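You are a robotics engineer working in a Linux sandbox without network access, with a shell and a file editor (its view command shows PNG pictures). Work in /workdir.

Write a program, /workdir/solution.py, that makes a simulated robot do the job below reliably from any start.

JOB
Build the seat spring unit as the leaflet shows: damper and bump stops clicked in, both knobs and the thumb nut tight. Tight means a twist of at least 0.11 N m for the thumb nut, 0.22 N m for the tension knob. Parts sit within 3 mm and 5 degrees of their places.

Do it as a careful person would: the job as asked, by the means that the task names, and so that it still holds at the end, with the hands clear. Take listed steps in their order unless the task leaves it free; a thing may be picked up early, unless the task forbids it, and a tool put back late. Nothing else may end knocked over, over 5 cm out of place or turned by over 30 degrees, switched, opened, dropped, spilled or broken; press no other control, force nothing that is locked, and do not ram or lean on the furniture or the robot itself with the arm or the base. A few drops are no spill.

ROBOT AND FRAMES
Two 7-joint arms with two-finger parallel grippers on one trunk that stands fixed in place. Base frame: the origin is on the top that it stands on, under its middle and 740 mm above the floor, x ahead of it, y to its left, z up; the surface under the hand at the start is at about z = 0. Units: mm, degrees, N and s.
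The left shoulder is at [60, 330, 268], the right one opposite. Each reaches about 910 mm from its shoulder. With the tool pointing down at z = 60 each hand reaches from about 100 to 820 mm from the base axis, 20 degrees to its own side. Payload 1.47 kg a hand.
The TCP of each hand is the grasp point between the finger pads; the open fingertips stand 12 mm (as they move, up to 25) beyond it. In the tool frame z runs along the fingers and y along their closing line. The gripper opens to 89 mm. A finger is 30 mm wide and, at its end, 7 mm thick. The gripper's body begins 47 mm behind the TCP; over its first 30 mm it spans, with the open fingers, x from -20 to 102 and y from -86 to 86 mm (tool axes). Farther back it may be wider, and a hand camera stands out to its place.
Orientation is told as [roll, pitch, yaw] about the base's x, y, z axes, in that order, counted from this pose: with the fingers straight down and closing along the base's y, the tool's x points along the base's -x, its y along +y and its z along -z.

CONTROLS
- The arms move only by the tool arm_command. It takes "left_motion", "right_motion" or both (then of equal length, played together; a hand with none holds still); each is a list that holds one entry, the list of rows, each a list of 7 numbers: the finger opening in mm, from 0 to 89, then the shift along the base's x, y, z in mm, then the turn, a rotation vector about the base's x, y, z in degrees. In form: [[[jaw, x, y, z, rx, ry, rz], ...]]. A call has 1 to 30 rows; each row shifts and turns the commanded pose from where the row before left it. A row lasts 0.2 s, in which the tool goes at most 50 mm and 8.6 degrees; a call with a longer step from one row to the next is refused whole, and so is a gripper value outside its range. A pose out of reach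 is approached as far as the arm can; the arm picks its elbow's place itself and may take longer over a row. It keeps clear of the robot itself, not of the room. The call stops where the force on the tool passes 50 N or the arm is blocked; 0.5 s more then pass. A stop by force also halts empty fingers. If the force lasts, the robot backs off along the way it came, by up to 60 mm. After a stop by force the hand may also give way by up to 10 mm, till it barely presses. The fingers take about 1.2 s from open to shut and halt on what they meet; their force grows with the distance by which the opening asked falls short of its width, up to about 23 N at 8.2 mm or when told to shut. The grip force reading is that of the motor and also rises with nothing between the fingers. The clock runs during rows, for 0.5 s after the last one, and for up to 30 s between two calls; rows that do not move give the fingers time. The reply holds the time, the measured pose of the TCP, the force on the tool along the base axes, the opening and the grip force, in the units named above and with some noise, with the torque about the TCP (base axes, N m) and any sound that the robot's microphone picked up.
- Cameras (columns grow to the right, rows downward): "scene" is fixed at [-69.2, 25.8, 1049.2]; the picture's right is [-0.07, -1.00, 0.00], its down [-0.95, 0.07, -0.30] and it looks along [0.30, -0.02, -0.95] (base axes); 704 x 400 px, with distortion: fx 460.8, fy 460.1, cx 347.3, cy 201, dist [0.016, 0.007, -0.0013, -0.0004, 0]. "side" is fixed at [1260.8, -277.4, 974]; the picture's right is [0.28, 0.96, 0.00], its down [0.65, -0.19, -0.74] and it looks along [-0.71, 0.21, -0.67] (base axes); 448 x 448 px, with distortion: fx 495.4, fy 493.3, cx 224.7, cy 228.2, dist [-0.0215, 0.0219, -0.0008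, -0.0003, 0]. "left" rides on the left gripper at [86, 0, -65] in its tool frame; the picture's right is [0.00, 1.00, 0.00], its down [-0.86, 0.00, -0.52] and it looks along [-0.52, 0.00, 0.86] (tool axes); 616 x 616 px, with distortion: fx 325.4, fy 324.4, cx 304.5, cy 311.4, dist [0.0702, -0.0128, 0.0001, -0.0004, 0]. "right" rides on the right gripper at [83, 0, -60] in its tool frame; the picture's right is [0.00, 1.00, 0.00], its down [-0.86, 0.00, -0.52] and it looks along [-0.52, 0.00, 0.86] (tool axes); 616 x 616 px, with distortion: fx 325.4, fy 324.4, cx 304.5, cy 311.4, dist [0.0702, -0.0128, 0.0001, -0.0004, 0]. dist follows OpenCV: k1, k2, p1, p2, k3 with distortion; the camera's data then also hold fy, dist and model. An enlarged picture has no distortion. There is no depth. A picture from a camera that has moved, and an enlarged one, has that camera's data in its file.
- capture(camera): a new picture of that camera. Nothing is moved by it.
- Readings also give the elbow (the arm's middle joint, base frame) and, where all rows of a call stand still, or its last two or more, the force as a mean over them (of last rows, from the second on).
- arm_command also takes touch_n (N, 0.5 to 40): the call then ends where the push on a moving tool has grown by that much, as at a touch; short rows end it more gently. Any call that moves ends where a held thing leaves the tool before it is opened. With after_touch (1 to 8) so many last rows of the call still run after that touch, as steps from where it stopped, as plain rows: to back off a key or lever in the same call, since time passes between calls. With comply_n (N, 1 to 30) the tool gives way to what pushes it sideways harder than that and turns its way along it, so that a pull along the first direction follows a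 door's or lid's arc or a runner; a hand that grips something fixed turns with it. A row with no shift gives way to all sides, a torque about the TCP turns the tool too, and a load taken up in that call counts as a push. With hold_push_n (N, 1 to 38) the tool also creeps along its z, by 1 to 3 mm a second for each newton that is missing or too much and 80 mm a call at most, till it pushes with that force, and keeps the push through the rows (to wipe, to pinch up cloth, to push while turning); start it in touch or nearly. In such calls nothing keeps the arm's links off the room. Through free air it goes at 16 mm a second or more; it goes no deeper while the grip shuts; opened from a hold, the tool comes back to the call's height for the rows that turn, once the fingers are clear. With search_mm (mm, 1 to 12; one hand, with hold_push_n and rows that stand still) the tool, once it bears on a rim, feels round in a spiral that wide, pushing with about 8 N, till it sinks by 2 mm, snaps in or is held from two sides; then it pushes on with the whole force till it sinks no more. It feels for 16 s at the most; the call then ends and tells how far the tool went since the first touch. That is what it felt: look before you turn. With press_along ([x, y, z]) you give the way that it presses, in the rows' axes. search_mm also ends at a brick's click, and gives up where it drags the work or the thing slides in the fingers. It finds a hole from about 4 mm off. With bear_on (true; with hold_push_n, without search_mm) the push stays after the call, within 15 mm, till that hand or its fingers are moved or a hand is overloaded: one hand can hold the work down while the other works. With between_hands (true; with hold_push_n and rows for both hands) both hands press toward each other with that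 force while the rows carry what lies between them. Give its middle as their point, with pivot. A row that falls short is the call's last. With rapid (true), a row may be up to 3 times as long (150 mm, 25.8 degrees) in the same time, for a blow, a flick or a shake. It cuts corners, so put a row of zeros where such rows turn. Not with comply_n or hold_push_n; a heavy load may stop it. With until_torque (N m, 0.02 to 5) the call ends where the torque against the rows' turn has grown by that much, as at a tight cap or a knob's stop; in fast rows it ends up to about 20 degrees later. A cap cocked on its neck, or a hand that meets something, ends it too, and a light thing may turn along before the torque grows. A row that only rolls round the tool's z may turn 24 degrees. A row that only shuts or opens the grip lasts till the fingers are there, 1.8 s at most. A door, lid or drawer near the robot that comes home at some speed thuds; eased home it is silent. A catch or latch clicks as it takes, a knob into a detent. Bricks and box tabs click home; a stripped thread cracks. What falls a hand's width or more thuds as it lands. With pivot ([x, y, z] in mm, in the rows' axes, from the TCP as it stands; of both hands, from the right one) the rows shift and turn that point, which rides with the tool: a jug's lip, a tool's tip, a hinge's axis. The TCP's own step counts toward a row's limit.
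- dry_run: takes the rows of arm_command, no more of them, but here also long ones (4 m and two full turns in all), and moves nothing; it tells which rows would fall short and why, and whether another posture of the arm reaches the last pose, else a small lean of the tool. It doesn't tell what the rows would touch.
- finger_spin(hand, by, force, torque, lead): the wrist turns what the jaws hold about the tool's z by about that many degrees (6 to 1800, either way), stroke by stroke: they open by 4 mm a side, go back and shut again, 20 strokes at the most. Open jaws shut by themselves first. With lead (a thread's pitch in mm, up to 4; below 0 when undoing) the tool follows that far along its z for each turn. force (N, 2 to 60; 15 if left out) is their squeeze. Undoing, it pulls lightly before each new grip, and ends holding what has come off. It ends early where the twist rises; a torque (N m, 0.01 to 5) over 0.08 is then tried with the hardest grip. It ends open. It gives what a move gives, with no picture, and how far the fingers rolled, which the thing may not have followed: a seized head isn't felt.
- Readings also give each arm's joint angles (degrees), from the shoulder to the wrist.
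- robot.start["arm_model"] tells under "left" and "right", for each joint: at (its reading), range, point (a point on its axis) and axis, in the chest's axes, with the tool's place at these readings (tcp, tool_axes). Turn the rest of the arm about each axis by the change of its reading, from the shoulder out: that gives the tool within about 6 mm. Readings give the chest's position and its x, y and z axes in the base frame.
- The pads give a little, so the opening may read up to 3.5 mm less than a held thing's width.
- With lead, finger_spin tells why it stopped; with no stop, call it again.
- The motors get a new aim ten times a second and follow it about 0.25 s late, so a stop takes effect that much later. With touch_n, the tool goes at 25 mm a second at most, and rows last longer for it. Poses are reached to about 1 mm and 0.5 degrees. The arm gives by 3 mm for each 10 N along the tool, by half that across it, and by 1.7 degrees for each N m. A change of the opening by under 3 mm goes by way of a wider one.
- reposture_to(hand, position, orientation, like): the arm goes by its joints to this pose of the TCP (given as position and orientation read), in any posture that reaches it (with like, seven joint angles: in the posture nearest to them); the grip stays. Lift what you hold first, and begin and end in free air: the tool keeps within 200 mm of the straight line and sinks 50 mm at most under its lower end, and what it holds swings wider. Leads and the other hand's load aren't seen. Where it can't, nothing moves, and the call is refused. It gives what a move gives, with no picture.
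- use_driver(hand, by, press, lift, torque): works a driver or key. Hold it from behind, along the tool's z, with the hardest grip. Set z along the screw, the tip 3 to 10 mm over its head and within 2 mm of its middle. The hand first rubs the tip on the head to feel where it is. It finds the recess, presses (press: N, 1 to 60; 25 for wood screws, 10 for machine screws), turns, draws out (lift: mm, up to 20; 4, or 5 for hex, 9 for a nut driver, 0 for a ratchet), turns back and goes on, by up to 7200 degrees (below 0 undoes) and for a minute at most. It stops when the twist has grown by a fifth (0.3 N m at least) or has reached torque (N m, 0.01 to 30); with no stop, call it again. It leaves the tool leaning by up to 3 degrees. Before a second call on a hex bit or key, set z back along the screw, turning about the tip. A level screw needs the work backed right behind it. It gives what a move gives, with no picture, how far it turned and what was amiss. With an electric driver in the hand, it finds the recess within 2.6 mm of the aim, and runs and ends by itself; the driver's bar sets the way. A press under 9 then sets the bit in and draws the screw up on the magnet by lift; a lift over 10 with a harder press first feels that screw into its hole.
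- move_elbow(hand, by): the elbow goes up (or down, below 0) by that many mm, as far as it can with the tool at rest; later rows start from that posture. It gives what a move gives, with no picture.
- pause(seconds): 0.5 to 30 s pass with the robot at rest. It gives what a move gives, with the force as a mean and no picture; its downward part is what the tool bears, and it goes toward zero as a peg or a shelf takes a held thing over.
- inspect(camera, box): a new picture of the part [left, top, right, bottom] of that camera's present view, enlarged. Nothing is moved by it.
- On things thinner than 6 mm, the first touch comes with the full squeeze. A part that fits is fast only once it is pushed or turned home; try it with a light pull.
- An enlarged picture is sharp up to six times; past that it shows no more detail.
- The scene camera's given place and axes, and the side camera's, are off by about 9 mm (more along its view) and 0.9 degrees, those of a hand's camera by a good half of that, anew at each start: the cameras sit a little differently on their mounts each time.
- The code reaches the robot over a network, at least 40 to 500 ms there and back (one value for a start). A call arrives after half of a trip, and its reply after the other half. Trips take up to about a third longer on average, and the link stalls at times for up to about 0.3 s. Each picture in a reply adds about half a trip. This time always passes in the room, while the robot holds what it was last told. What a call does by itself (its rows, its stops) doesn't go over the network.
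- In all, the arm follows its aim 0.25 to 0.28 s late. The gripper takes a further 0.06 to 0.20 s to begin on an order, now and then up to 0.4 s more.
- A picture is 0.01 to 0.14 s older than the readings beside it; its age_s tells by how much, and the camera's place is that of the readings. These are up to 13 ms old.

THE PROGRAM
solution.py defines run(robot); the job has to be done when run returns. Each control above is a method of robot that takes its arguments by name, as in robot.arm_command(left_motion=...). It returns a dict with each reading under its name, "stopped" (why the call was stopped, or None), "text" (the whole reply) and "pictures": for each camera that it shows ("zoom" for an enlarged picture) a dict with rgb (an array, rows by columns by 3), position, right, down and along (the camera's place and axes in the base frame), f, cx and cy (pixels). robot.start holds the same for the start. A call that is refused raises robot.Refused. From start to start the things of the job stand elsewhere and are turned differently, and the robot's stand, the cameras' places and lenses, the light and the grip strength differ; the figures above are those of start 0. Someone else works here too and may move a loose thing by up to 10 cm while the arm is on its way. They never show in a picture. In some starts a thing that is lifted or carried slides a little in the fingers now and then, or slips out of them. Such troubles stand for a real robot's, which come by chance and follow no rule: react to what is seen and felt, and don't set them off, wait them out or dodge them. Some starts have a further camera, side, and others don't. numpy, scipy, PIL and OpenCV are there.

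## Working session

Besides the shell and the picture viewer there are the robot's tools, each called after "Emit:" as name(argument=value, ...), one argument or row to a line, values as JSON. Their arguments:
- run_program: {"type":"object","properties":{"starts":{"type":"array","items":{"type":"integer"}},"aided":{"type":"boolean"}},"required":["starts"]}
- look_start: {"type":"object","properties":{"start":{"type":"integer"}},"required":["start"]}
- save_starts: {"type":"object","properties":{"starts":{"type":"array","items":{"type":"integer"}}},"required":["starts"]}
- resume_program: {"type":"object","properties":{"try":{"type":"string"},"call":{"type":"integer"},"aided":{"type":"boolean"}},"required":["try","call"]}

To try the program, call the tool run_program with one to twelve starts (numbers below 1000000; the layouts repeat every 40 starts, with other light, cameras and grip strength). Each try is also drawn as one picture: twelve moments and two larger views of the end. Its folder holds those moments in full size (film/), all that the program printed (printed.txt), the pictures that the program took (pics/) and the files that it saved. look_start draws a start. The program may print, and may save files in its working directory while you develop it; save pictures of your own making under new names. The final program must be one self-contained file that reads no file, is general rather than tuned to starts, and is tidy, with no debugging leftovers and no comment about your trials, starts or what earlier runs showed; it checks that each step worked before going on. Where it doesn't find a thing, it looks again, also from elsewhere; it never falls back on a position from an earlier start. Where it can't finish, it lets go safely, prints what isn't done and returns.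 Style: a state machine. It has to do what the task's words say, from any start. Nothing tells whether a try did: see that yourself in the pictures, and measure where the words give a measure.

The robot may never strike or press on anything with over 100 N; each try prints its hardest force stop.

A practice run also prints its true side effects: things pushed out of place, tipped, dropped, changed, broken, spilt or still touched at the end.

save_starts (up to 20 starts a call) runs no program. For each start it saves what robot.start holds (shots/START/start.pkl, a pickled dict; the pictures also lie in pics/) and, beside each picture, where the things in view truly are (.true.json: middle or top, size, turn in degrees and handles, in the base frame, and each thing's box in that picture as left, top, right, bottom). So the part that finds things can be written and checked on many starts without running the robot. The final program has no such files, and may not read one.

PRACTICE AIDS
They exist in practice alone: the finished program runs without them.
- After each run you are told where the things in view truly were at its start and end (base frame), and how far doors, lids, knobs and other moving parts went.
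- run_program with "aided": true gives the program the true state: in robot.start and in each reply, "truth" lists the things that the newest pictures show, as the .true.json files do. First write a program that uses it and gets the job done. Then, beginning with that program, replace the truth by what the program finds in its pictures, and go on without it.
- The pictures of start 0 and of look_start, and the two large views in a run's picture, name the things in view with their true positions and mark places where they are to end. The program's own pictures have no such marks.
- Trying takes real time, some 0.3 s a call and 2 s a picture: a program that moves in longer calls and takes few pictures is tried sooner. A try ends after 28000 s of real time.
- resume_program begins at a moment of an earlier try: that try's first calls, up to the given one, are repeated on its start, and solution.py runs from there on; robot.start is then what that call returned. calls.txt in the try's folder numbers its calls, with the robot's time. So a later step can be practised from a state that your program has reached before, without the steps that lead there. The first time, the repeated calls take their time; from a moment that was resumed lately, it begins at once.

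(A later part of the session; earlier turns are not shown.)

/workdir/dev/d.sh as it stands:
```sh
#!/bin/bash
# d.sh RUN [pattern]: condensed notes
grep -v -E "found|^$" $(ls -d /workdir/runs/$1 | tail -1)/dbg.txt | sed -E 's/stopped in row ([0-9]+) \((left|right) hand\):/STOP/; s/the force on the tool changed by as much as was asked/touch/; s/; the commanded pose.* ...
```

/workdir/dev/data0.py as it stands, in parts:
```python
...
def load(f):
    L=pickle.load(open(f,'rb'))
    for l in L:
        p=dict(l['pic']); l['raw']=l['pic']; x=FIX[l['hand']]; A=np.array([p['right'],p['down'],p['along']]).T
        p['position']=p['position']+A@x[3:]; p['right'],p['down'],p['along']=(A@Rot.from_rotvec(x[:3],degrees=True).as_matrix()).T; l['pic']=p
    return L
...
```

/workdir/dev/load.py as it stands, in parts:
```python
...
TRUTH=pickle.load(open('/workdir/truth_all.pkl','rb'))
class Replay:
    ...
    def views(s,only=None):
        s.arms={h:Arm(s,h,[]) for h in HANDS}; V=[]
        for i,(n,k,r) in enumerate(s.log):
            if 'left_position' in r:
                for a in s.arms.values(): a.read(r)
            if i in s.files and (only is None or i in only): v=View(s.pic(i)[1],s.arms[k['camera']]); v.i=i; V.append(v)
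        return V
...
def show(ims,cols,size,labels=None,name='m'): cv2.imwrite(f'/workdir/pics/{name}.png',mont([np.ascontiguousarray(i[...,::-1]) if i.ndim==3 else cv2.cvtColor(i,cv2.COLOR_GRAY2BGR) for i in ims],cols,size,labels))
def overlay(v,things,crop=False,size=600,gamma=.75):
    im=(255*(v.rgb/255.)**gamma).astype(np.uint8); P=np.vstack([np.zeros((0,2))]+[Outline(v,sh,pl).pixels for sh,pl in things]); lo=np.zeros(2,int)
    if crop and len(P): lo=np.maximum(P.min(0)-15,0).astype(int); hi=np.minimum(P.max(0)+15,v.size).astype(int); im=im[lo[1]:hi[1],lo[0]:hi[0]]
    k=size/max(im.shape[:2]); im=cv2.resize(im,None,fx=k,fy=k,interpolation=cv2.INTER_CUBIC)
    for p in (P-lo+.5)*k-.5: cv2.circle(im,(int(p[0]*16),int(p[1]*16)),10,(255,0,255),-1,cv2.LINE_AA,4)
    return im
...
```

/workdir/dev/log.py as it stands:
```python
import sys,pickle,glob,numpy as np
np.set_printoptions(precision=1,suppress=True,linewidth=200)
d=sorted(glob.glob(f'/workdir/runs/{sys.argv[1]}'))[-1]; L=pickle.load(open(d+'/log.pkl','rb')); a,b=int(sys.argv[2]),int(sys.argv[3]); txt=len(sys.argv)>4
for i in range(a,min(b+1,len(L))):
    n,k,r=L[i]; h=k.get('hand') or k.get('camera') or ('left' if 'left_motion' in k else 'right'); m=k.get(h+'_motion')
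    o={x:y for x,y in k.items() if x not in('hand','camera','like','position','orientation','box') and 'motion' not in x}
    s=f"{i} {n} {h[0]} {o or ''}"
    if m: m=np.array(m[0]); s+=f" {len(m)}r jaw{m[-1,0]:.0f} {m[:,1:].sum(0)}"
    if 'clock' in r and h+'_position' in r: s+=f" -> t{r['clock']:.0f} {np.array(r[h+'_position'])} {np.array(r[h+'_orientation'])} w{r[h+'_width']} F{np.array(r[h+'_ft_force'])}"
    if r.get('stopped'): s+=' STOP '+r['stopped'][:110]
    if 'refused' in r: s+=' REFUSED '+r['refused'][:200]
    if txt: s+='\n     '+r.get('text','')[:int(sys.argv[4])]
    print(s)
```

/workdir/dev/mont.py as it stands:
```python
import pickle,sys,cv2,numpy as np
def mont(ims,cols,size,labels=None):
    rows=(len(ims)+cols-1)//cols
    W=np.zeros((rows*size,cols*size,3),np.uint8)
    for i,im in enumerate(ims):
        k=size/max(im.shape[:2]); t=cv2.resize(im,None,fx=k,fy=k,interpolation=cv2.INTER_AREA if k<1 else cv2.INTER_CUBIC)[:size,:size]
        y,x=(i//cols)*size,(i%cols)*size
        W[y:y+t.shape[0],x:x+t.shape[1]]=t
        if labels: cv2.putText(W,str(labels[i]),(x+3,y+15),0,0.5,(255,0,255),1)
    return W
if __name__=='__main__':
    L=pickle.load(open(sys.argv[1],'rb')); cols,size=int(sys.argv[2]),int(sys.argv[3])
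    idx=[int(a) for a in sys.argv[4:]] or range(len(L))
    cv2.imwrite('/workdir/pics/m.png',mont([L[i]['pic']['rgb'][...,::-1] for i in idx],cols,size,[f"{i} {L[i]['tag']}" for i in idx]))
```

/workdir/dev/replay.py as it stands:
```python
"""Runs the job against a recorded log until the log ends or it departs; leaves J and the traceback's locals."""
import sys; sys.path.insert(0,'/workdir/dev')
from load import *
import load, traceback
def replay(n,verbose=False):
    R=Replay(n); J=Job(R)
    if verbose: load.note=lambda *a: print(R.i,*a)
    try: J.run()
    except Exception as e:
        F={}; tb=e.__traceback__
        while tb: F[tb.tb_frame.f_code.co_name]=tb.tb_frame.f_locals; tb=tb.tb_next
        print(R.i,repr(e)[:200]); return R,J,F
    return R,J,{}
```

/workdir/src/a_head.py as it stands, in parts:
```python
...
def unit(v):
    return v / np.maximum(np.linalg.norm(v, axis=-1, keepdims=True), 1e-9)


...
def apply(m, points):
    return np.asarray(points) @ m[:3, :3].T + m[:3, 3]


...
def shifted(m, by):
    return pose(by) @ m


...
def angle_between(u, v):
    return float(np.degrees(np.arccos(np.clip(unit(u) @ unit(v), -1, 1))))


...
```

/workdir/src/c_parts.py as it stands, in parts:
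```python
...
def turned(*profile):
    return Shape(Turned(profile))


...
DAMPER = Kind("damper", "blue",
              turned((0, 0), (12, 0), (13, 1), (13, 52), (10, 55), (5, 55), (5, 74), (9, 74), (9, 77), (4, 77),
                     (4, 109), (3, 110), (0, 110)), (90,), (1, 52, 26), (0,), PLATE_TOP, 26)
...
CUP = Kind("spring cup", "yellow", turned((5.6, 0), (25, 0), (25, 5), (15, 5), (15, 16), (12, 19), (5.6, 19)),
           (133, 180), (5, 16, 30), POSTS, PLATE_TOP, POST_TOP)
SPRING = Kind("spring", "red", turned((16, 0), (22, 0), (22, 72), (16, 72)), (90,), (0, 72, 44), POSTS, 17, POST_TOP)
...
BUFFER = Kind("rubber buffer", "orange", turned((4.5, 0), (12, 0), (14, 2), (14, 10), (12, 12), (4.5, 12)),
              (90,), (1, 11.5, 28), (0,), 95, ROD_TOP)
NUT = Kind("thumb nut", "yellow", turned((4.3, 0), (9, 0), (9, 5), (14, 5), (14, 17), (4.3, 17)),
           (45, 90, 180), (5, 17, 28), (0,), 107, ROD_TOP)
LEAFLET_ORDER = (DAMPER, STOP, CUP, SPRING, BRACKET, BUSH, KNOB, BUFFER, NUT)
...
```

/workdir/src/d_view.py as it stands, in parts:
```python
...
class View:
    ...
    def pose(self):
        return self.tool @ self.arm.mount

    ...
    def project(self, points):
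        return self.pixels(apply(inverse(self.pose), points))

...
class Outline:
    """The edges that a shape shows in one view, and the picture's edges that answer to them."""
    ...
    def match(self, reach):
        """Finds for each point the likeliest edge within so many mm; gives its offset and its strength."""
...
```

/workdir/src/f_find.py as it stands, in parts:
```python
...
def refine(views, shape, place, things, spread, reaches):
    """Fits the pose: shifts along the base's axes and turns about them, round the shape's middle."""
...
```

View /workdir/pics/m.png

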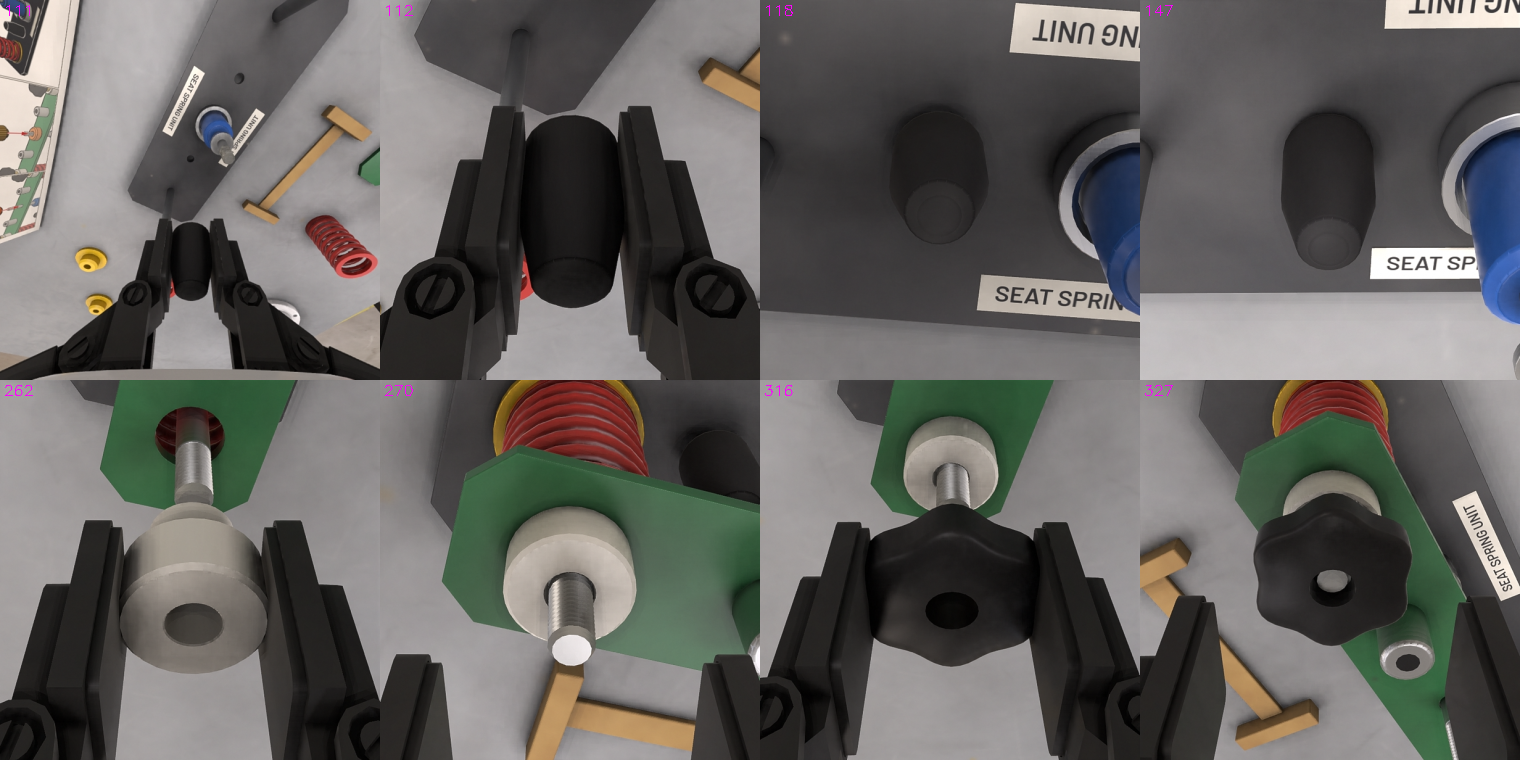

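```bash
cd /workdir; cat > dev/snd.py <<'E'
import sys,pickle,glob,re
for p in sys.argv[1:]:
  for d in sorted(glob.glob(f'/workdir/runs/{p}')):
    L=pickle.load(open(d+'/log.pkl','rb')); out=[]
    for i,(n,k,r) in enumerate(L):
        for l in r.get('text','').split('\n'):
            if 'heard' in l: out.append(f"{i}:{l.split('heard')[1].strip(': ')}")
        if r.get('stopped') and re.search('left the tool|limit at|blocked',r['stopped']): out.append(f"{i}:{re.search('left the tool|limit at|blocked',r['stopped'])[0].upper()}")
    print(d[-11:],' '.join(out))
E
python dev/snd.py '010*'; for s in 24 13; do dev/d.sh 010_start$s 130 | grep -E "plan|TROUBLE|seen|missing" | head -24; done; python - <<'E'
import pickle
L=pickle.load(open('/workdir/runs/010_start8/log.pkl','rb'))
print([ (k,v) for k,v in L[97][2].items() if 'left' not in k and k not in('text','truth')])
print(L[322][2].keys()); print(L[322][2]['text'][-420:]); print([t for t in L[327][2]['truth'] if 'knob' in t['name']])
E
```

```text
010_start13 72:LEFT THE TOOL 95:snap 167:LEFT THE TOOL
010_start24 71:thud 71:LEFT THE TOOL 94:snap 113:LIMIT AT
/010_start8 73:LEFT THE TOOL 97:snap 113:LIMIT AT
[56 112s] missing [] 17
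[56 112s] plan damper right 0 1.9 lean 0 drop 0
[61 150s] seen [446.1 -305.7 -0.] [-0.4 -1.9 -0.] 0 0.82
[76 194s] plan bump stop right 48 0.8 lean 0 drop 0
[80 202s] seen [254.3 -61.9 -0.] [0.4 -0.3 -0.] 0 0.8
[97 230s] plan bump stop right -48 0.8 lean 0 drop 0
[102 237s] seen [557.3 -265.8 -0.] [-0.9 -0.7 -0.] 0 0.8
[118 275s] plan spring cup right 100 3.8 lean 0 drop 42
[122 291s] seen [170.9 122.1 -0.] [0.1 0.3 -0.] 0 0.97
[138 320s] plan spring cup right -100 3.8 lean 0 drop 42
[143 331s] seen [378. 274.9 0.] [-0. 0. 0.] 0 0.98
[158 358s] plan spring left 100 0.8 lean 0 drop 0
[163 371s] seen [443.4 394.2 -0.] [-0.4 -0.9 -0.] 0 0.96
[181 418s] plan spring left -100 0.8 lean 0 drop 0
[184 423s] seen [448.8 492.6 -0.] [0. -0.8 -0.] 0 0.94
[201 455s] plan bracket right None 6.1 lean 8 drop 0
[217 485s] missing [] 1
[217 485s] TROUBLE choose no way to take the bracket
[57 116s] missing [] 17
[57 116s] plan damper right 0 1.9 lean 0 drop 0
[61 154s] seen [438.9 -234.4 -0.] [-0. 1.3 -0.] 0 0.8
[77 184s] plan bump stop right 48 1.5 lean 0 drop 0
[81 221s] seen [298.1 -16.9 -0.] [0.3 -0.2 -0.] 0 0.7
[98 251s] plan bump stop right -48 6.5 lean 24 drop 0
[101 285s] seen [207.5 -327.5 -0.] [0.2 -0.1 -0.] 0 0.82
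[116 330s] plan spring cup left 100 4.0 lean 0 drop 42
[123 346s] seen [424.7 319.9 -0.] [-0.2 0.2 0.] 0 0.98
[139 376s] plan spring cup left -100 3.8 lean 0 drop 42
[143 386s] seen [475.9 403.5 0.] [0.4 -0.4 0.] 0 0.98
[159 413s] plan spring left 100 0.8 lean 0 drop 0
[162 445s] seen [519.5 291.3 0.] [0. 0.4 0.] 0 0.92
[167 457s] TROUBLE carry the left arm was stopped: stopped (left hand): the held thing left the tool
[175 468s] missing [] 2
[175 468s] plan spring right -100 2.0 lean 8 drop 0
[187 497s] missing [] 1
[187 497s] plan spring right 100 1.6 lean 8 drop 0
[195 536s] missing [] 1
[195 536s] plan spring right 100 1.6 lean 8 drop 0
[203 574s] missing [] 1
[203 574s] plan spring right 100 1.6 lean 8 drop 0
[211 613s] missing [] 1
[211 613s] plan spring right 100 1.6 lean 8 drop 0
[('stopped', 'stopped in row 5 (right hand): it sank and bears again, or is held from two sides; the commanded pose is now the measured one'), ('clock', 238.0), ('right_position', [380.0, 50.0, 76.6]), ('right_orientation', [0.3, -0.5, 164.3]), ('right_ft_force', [0.0, 1.6, -3.0]), ('right_mean force', [-0.73, -3.71, 6.77]), ('right_torque', [0.06, 0.0, -0.01]), ('right_width', 25.2), ('right_finger_force', 27.6), ('right_joint angles', [44.6, 17.8, 5.4, 121.1, -1.9, 41.6, 66.8]), ('right_elbow', [156.0, -229.3, 532.1]), ("right joints allow a turn about the tool's z of", [150.0, -280.0]), ('the right tool went since the first touch', [0.7, -1.6, -12.4]), ('chest position', [-0.1, 0.0, 267.9]), ('chest axes', [[1.0, 0.0, 0.0], [0.0, 1.0, 0.0], [0.0, 0.0, 1.0]]), ('heard', 'snap'), ('stopped in row 5 (right hand)', 'it sank and bears again, or is held from two sides; the commanded pose is now the measured one'), ('pictures', {})]
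dict_keys(['stopped', 'text', 'clock', 'left_position', 'left_orientation', 'left_ft_force', 'left_mean force', 'left_torque', 'left_width', 'left_finger_force', 'left_joint angles', 'left_elbow', 'right_position', 'right_orientation', 'right_ft_force', 'right_mean force', 'right_torque', 'right_width', 'right_finger_force', 'right_joint angles', 'right_elbow', 'chest position', 'chest axes', 'stops so far', 'fingers rolled', 'strokes', 'truth', 'pictures'])
3, -0.07, -0.14]
right_torque: [0.01, -0.02, 0.0]
right_width: 57.9
right_finger_force: 0.0
right_joint angles: [36.8, 26.7, 23.5, 97.0, -12.8, 59.1, 0.4]
right_elbow: [185.2, -208.2, 505.4]
chest position: [-0.1, 0.0, 267.9]
chest axes: [[1.0, 0.0, 0.0], [0.0, 1.0, 0.0], [0.0, 0.0, 1.0]]
stops so far: 1, the hardest at 50 N
fingers rolled: 363.0
strokes: 5
stopped: the twist at the wrist rose to the torque asked for
[{'name': 'tension knob', 'centre': [380.0, 150.0, 119.0], 'size': [39.0, 45.0, 23.0], 'yaw': -149.0, 'tilt': 0, 'foot_top_z': [108.0, 131.0]}, {'name': 'tension knob', 'centre': [236.0, -370.0, 12.0], 'size': [39.0, 45.0, 23.0], 'yaw': -155.0, 'tilt': 0, 'foot_top_z': [0.0, 23.0]}]
```

```bash
cd /workdir; export OMP_NUM_THREADS=1
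python dev/snd.py '009*'; python dev/log.py 010_start24 68 71;  python dev/log.py 010_start13 70 72; python dev/log.py 010_start13 165 167
cat > /tmp/a.py <<'E'
import sys; sys.path.insert(0,'dev')
from replay import *
D=[]
def nt(*a):
    if a[0] in('seen','held','check'):
        f=sys._getframe(1).f_locals; arm=f['arm']; part=f['part']; i=arm.robot.i
        P=f['place'] if a[0]!='held' else arm.pose@pose(f['x'][:3],f['x'][3:])@arm.hold
        D.append((a[0],part.kind.name,i,P,arm.name,arm.mount))
load.note=nt
R,J,F=replay('010_start8'); pickle.dump(D,open('/workdir/runs/010_start8/poses.pkl','wb'))
E
python /tmp/a.py
```

```text
009_start24 71:snap 87:thud 87:LEFT THE TOOL
/009_start8 
68 reposture_to r  -> t164 [380.5  49.6 206.2] [  0.    0.  104.9] w26.2 F[ 0.   0.5 -1.6]
69 capture r 
70 inspect r 
71 arm_command r  10r jaw0 [  -0.8    0.6 -108.8   -0.     0.3   60.1] -> t167 [379.2  49.7 121. ] [  0.3  -0.2 151.6] w0.3 F[-1.  -0.4 -0.1] STOP stopped in row 9 (right hand): the held thing left the tool; the commanded pose is now the measured one
70 capture r 
71 inspect r 
72 arm_command r  10r jaw0 [   0.7   -0.5 -108.4   -0.     0.2   60.1] -> t173 [406.4  74.8 102.8] [  0.3   0.  156.4] w0.2 F[0.8 0.6 0.4] STOP stopped in row 10 (right hand): the held thing left the tool; the commanded pose is now the measured one
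165 arm_command l  2r jaw0 [0. 0. 0. 0. 0. 0.] -> t453 [519.4 291.5  78.7] [ 0.1  0.1 44.9] w43.9 F[0.1 0.8 0.9]
166 arm_command l  3r jaw0 [ 0.  0. 80.  0.  0.  0.] -> t455 [517.7 293.8 157.9] [ 0.1  0.1 44.9] w43.9 F[-0.1  0.2 -2. ]
167 reposture_to l  -> t457 [518.3 293.7 230.1] [ 0.2  0.3 44.9] w0.0 F[ 0.4 -0.2  0.6] STOP stopped (left hand): the held thing left the tool; the commanded pose is now the measured one
```

```bash
cd /workdir; export OMP_NUM_THREADS=1; cat > dev/t_dims.py <<'E'
import sys; sys.path.insert(0,'dev')
from load import *
R=Replay('010_start8'); D=pickle.load(open(R.d+'/poses.pkl','rb')); V={v.i:v for v in R.views(only={d[2] for d in D})}
K={k.name:k for k in LEAFLET_ORDER}; ims=[];lab=[]
for d in D: R.arms[d[4]].mount=d[5]
for i in map(int,sys.argv[1:]):
    tag,nm,_,P,_,_=[d for d in D if d[2]==i][0]; v=V[i]; sh=K[nm].shape
    P,s=refine([v],sh,P,[],[2,2,.01,.01,.01,10*(nm=='tension knob')],[2,1.2,.8,.5]) if tag!='held' else (P,0)
    ims.append(overlay(v,[(sh,P)],True,500,.55 if K[nm].colour=='black' else .9)); lab.append(f'{tag} {i}')
show(ims,3,500,lab)
E
python dev/t_dims.py 103 112 130 253 262 284
```

```text
(no output)
```

View /workdir/pics/m.png

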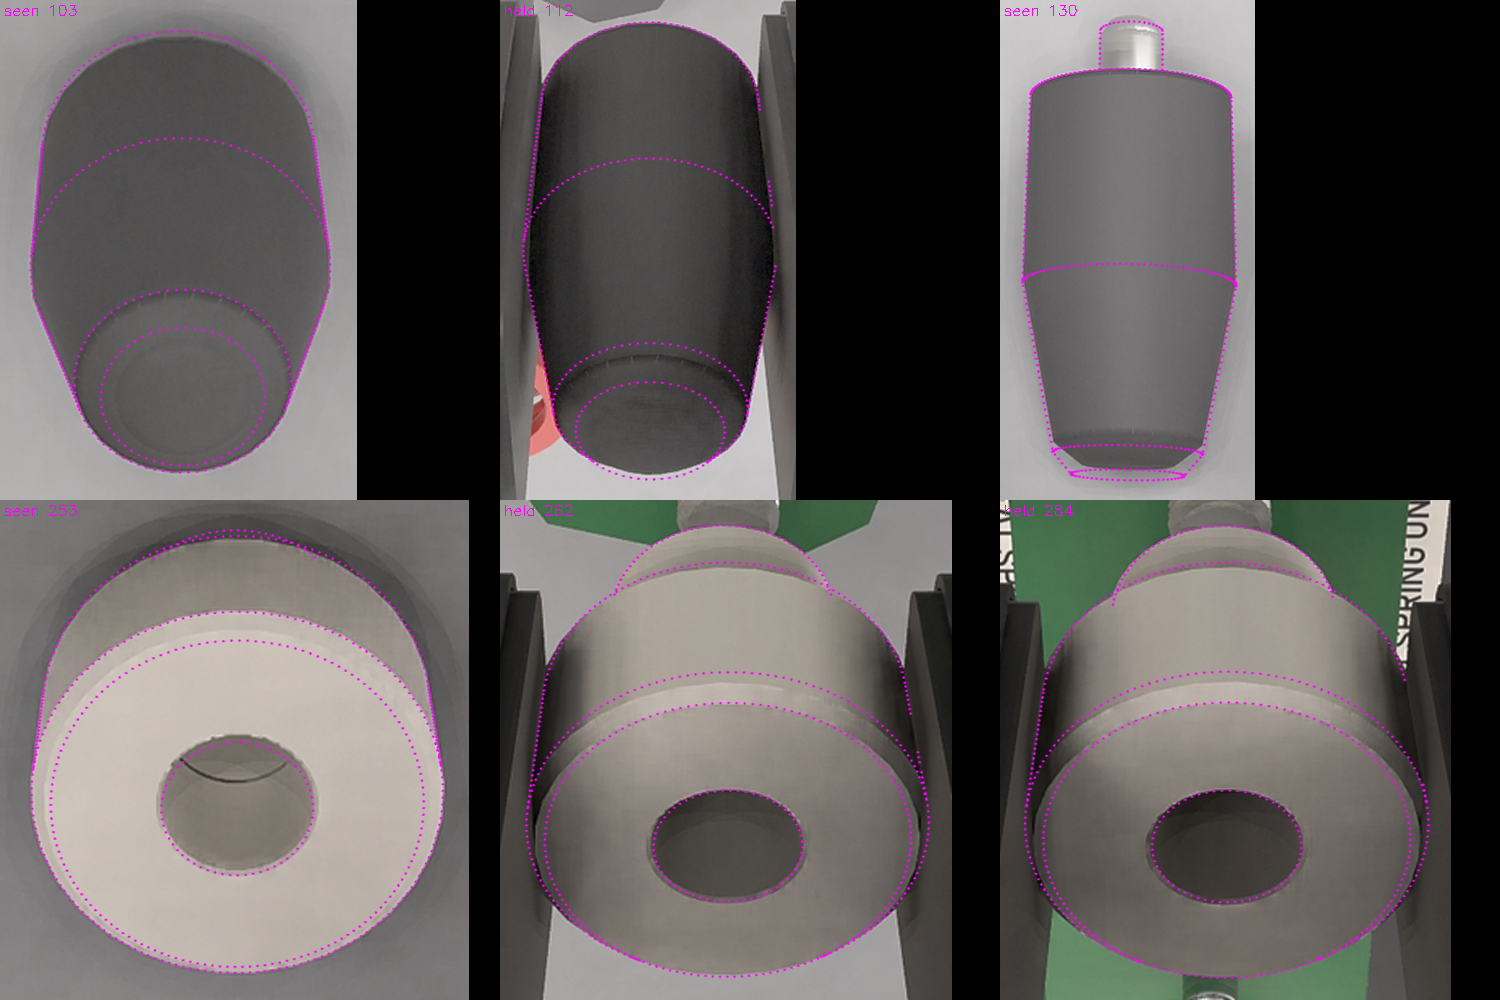

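```bash
cd /workdir; export OMP_NUM_THREADS=1; cat > dev/t_prof.py <<'E'
import sys; sys.path.insert(0,'dev')
from load import *
from scipy.optimize import least_squares
R=Replay('010_start8'); D=pickle.load(open(R.d+'/poses.pkl','rb')); V={v.i:v for v in R.views(only={d[2] for d in D})}
for d in D: R.arms[d[4]].mount=d[5]
def fit(nm,prof,fixed_h=(0,)):
    prof=np.array(prof,float); p0=prof.copy(); items=[]
    for tag,n,i,P,_,_ in D:
        if n!=nm or i not in V or i in(118,123,147): continue
        P=P.copy()
        if angle_between(P[:3,2],Z)<6: c=apply(P,[0,0,prof[:,1].max()/2]); P=pose(c-[0,0,prof[:,1].max()/2])
        items.append([V[i],P,np.zeros(3),[2,2,.02] if tag=='seen' else [2,2,1]])
    for reach in(1.5,1.2,.9,.7,.5,.4):
        sh=turned(*prof); obs=[]
        for v,P,x,_ in items:
            o=Outline(v,sh,shifted(P,x)); off,st=o.match(reach); rh=np.c_[np.hypot(*o.points[:,:2].T),o.points[:,2]]; run=np.roll(prof,-1,0)-prof
            s=np.clip(((rh[:,None]-prof)*run).sum(2)/(run**2).sum(1),0,1); k=np.linalg.norm(rh[:,None]-prof-s[...,None]*run,axis=2).argmin(1)
            obs.append((o,off,st,k,s[np.arange(len(k)),k][:,None],unit(o.points[:,:2])))
        def res(z):
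            q=z[:prof.size].reshape(-1,2); out=[((q-p0)/np.where(p0==0,.001,1.)).ravel()]
            for j,((v,P,_,sg),(o,off,st,k,s,u)) in enumerate(zip(items,obs)):
                x=z[prof.size+3*j:][:3]; rh=q[k]*(1-s)+np.roll(q,-1,0)[k]*s
                px=v.project(apply(shifted(P,x),np.c_[u*rh[:,:1],rh[:,1]])); m=(((px-o.pixels)*o.normals).sum(1)-off)/o.scale
                out+=[st*np.tanh(m/(reach/2))*reach/2/.15,x/sg]
            return np.concatenate(out)
        z=least_squares(res,np.r_[prof.ravel(),np.concatenate([it[2] for it in items])]).x
        prof=z[:prof.size].reshape(-1,2).copy(); prof[p0==0]=0
        for j,it in enumerate(items): it[2]=z[prof.size+3*j:][:3]
    print(nm,prof.round(1).tolist(),[(it[0].i,it[2].round(1).tolist()) for it in items])
fit('bump stop',[(0,0),(3,0),(3.9,1.2),(3.9,8),(12,8),(12,28.5),(8,45),(5.5,47),(0,47)])
fit('guide bush',[(5.8,0),(8.8,0),(9.8,2),(9.8,14),(15,14),(15,27),(14,28),(5.8,28)])
for k in(DAMPER,CUP,SPRING,BUFFER,NUT): fit(k.name,k.shape.solids[0].profile)
print({t['name']:t['size'] for t in TRUTH[8]})
E
python dev/t_prof.py; python dev/t_dims.py 293 316 327 408 385 243
```

```text
bump stop [[0.0, 0.0], [2.8, 0.0], [3.9, 1.6], [4.0, 8.0], [11.9, 9.0], [12.0, 28.6], [7.9, 45.1], [5.0, 47.1], [0.0, 47.0]] [(103, [0.0, -0.2, -0.0]), (112, [0.2, -0.2, -0.2]), (130, [-0.5, -0.8, 0.0]), (140, [-2.8, -0.2, 0.4])]
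guide bush [[5.8, 0.0], [8.7, 0.0], [10.0, 1.7], [9.8, 14.0], [15.0, 13.9], [15.0, 26.7], [14.2, 28.2], [5.8, 27.9]] [(253, [-0.0, -0.2, 0.0]), (262, [0.1, -0.5, -0.4]), (270, [-0.0, -0.0, -0.3]), (274, [0.2, 0.1, -0.0]), (284, [0.0, -0.7, -0.1]), (289, [0.1, -0.0, -0.4])]
damper [[0.0, 0.0], [12.1, 0.0], [12.9, 1.4], [12.9, 52.0], [10.0, 55.2], [5.0, 55.2], [4.9, 74.0], [8.9, 73.8], [9.0, 77.0], [4.0, 77.0], [3.9, 107.6], [3.0, 109.9], [0.0, 110.0]] [(68, [-0.0, -0.0, 0.0]), (84, [-0.0, -0.0, -0.0]), (93, [-0.0, -0.2, 0.1]), (100, [0.3, -0.1, 0.8])]
spring cup [[4.7, 0.0], [24.9, 0.0], [25.1, 4.9], [15.0, 5.4], [15.0, 16.1], [12.1, 19.1], [5.7, 18.9]] [(152, [0.0, -0.0, 0.0]), (163, [-0.2, 0.5, 0.3]), (168, [0.1, 0.0, -0.4]), (172, [0.0, 0.0, -0.0]), (183, [-0.0, -0.1, 0.0]), (191, [-0.3, 0.1, -0.7])]
spring [[16.8, 0.0], [21.4, 0.0], [21.7, 72.8], [15.9, 72.7]] [(194, [-0.2, 0.4, -0.0]), (205, [0.0, -1.7, 0.3]), (211, [-0.8, -0.5, 1.2]), (218, [0.4, -0.1, 0.0]), (228, [-0.0, -2.0, 0.7]), (233, [0.2, 0.8, 1.2])]
rubber buffer [[5.1, 0.0], [12.0, 0.0], [14.0, 1.8], [14.1, 10.0], [12.1, 12.1], [4.6, 11.1]] [(376, [0.0, 0.0, 0.0]), (385, [-0.0, 0.2, -0.2]), (393, [-0.2, 0.0, -0.2])]
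thumb nut [[4.3, 0.0], [9.0, 0.0], [9.0, 5.0], [14.2, 5.1], [14.1, 16.9], [4.4, 16.9]] [(398, [-0.1, -0.1, 0.0]), (408, [-0.1, 0.3, -0.2]), (418, [-0.5, -0.1, -0.5])]
{'spring unit base': [280.0, 100.0, 127.0], 'seat bracket': [256.0, 48.0, 24.0], 'rubber buffer': [28.0, 27.0, 12.0], 'spring cup': [50.0, 50.0, 19.0], 'coil spring': [44.0, 44.0, 72.0], 'guide bush': [30.0, 29.0, 28.0], 'damper': [26.0, 26.0, 110.0], 'thumb nut': [28.0, 28.0, 17.0], 'bump stop': [24.0, 24.0, 47.0], 'tension knob': [39.0, 45.0, 23.0], 'bracket rest': [152.0, 56.0, 12.0]}
```

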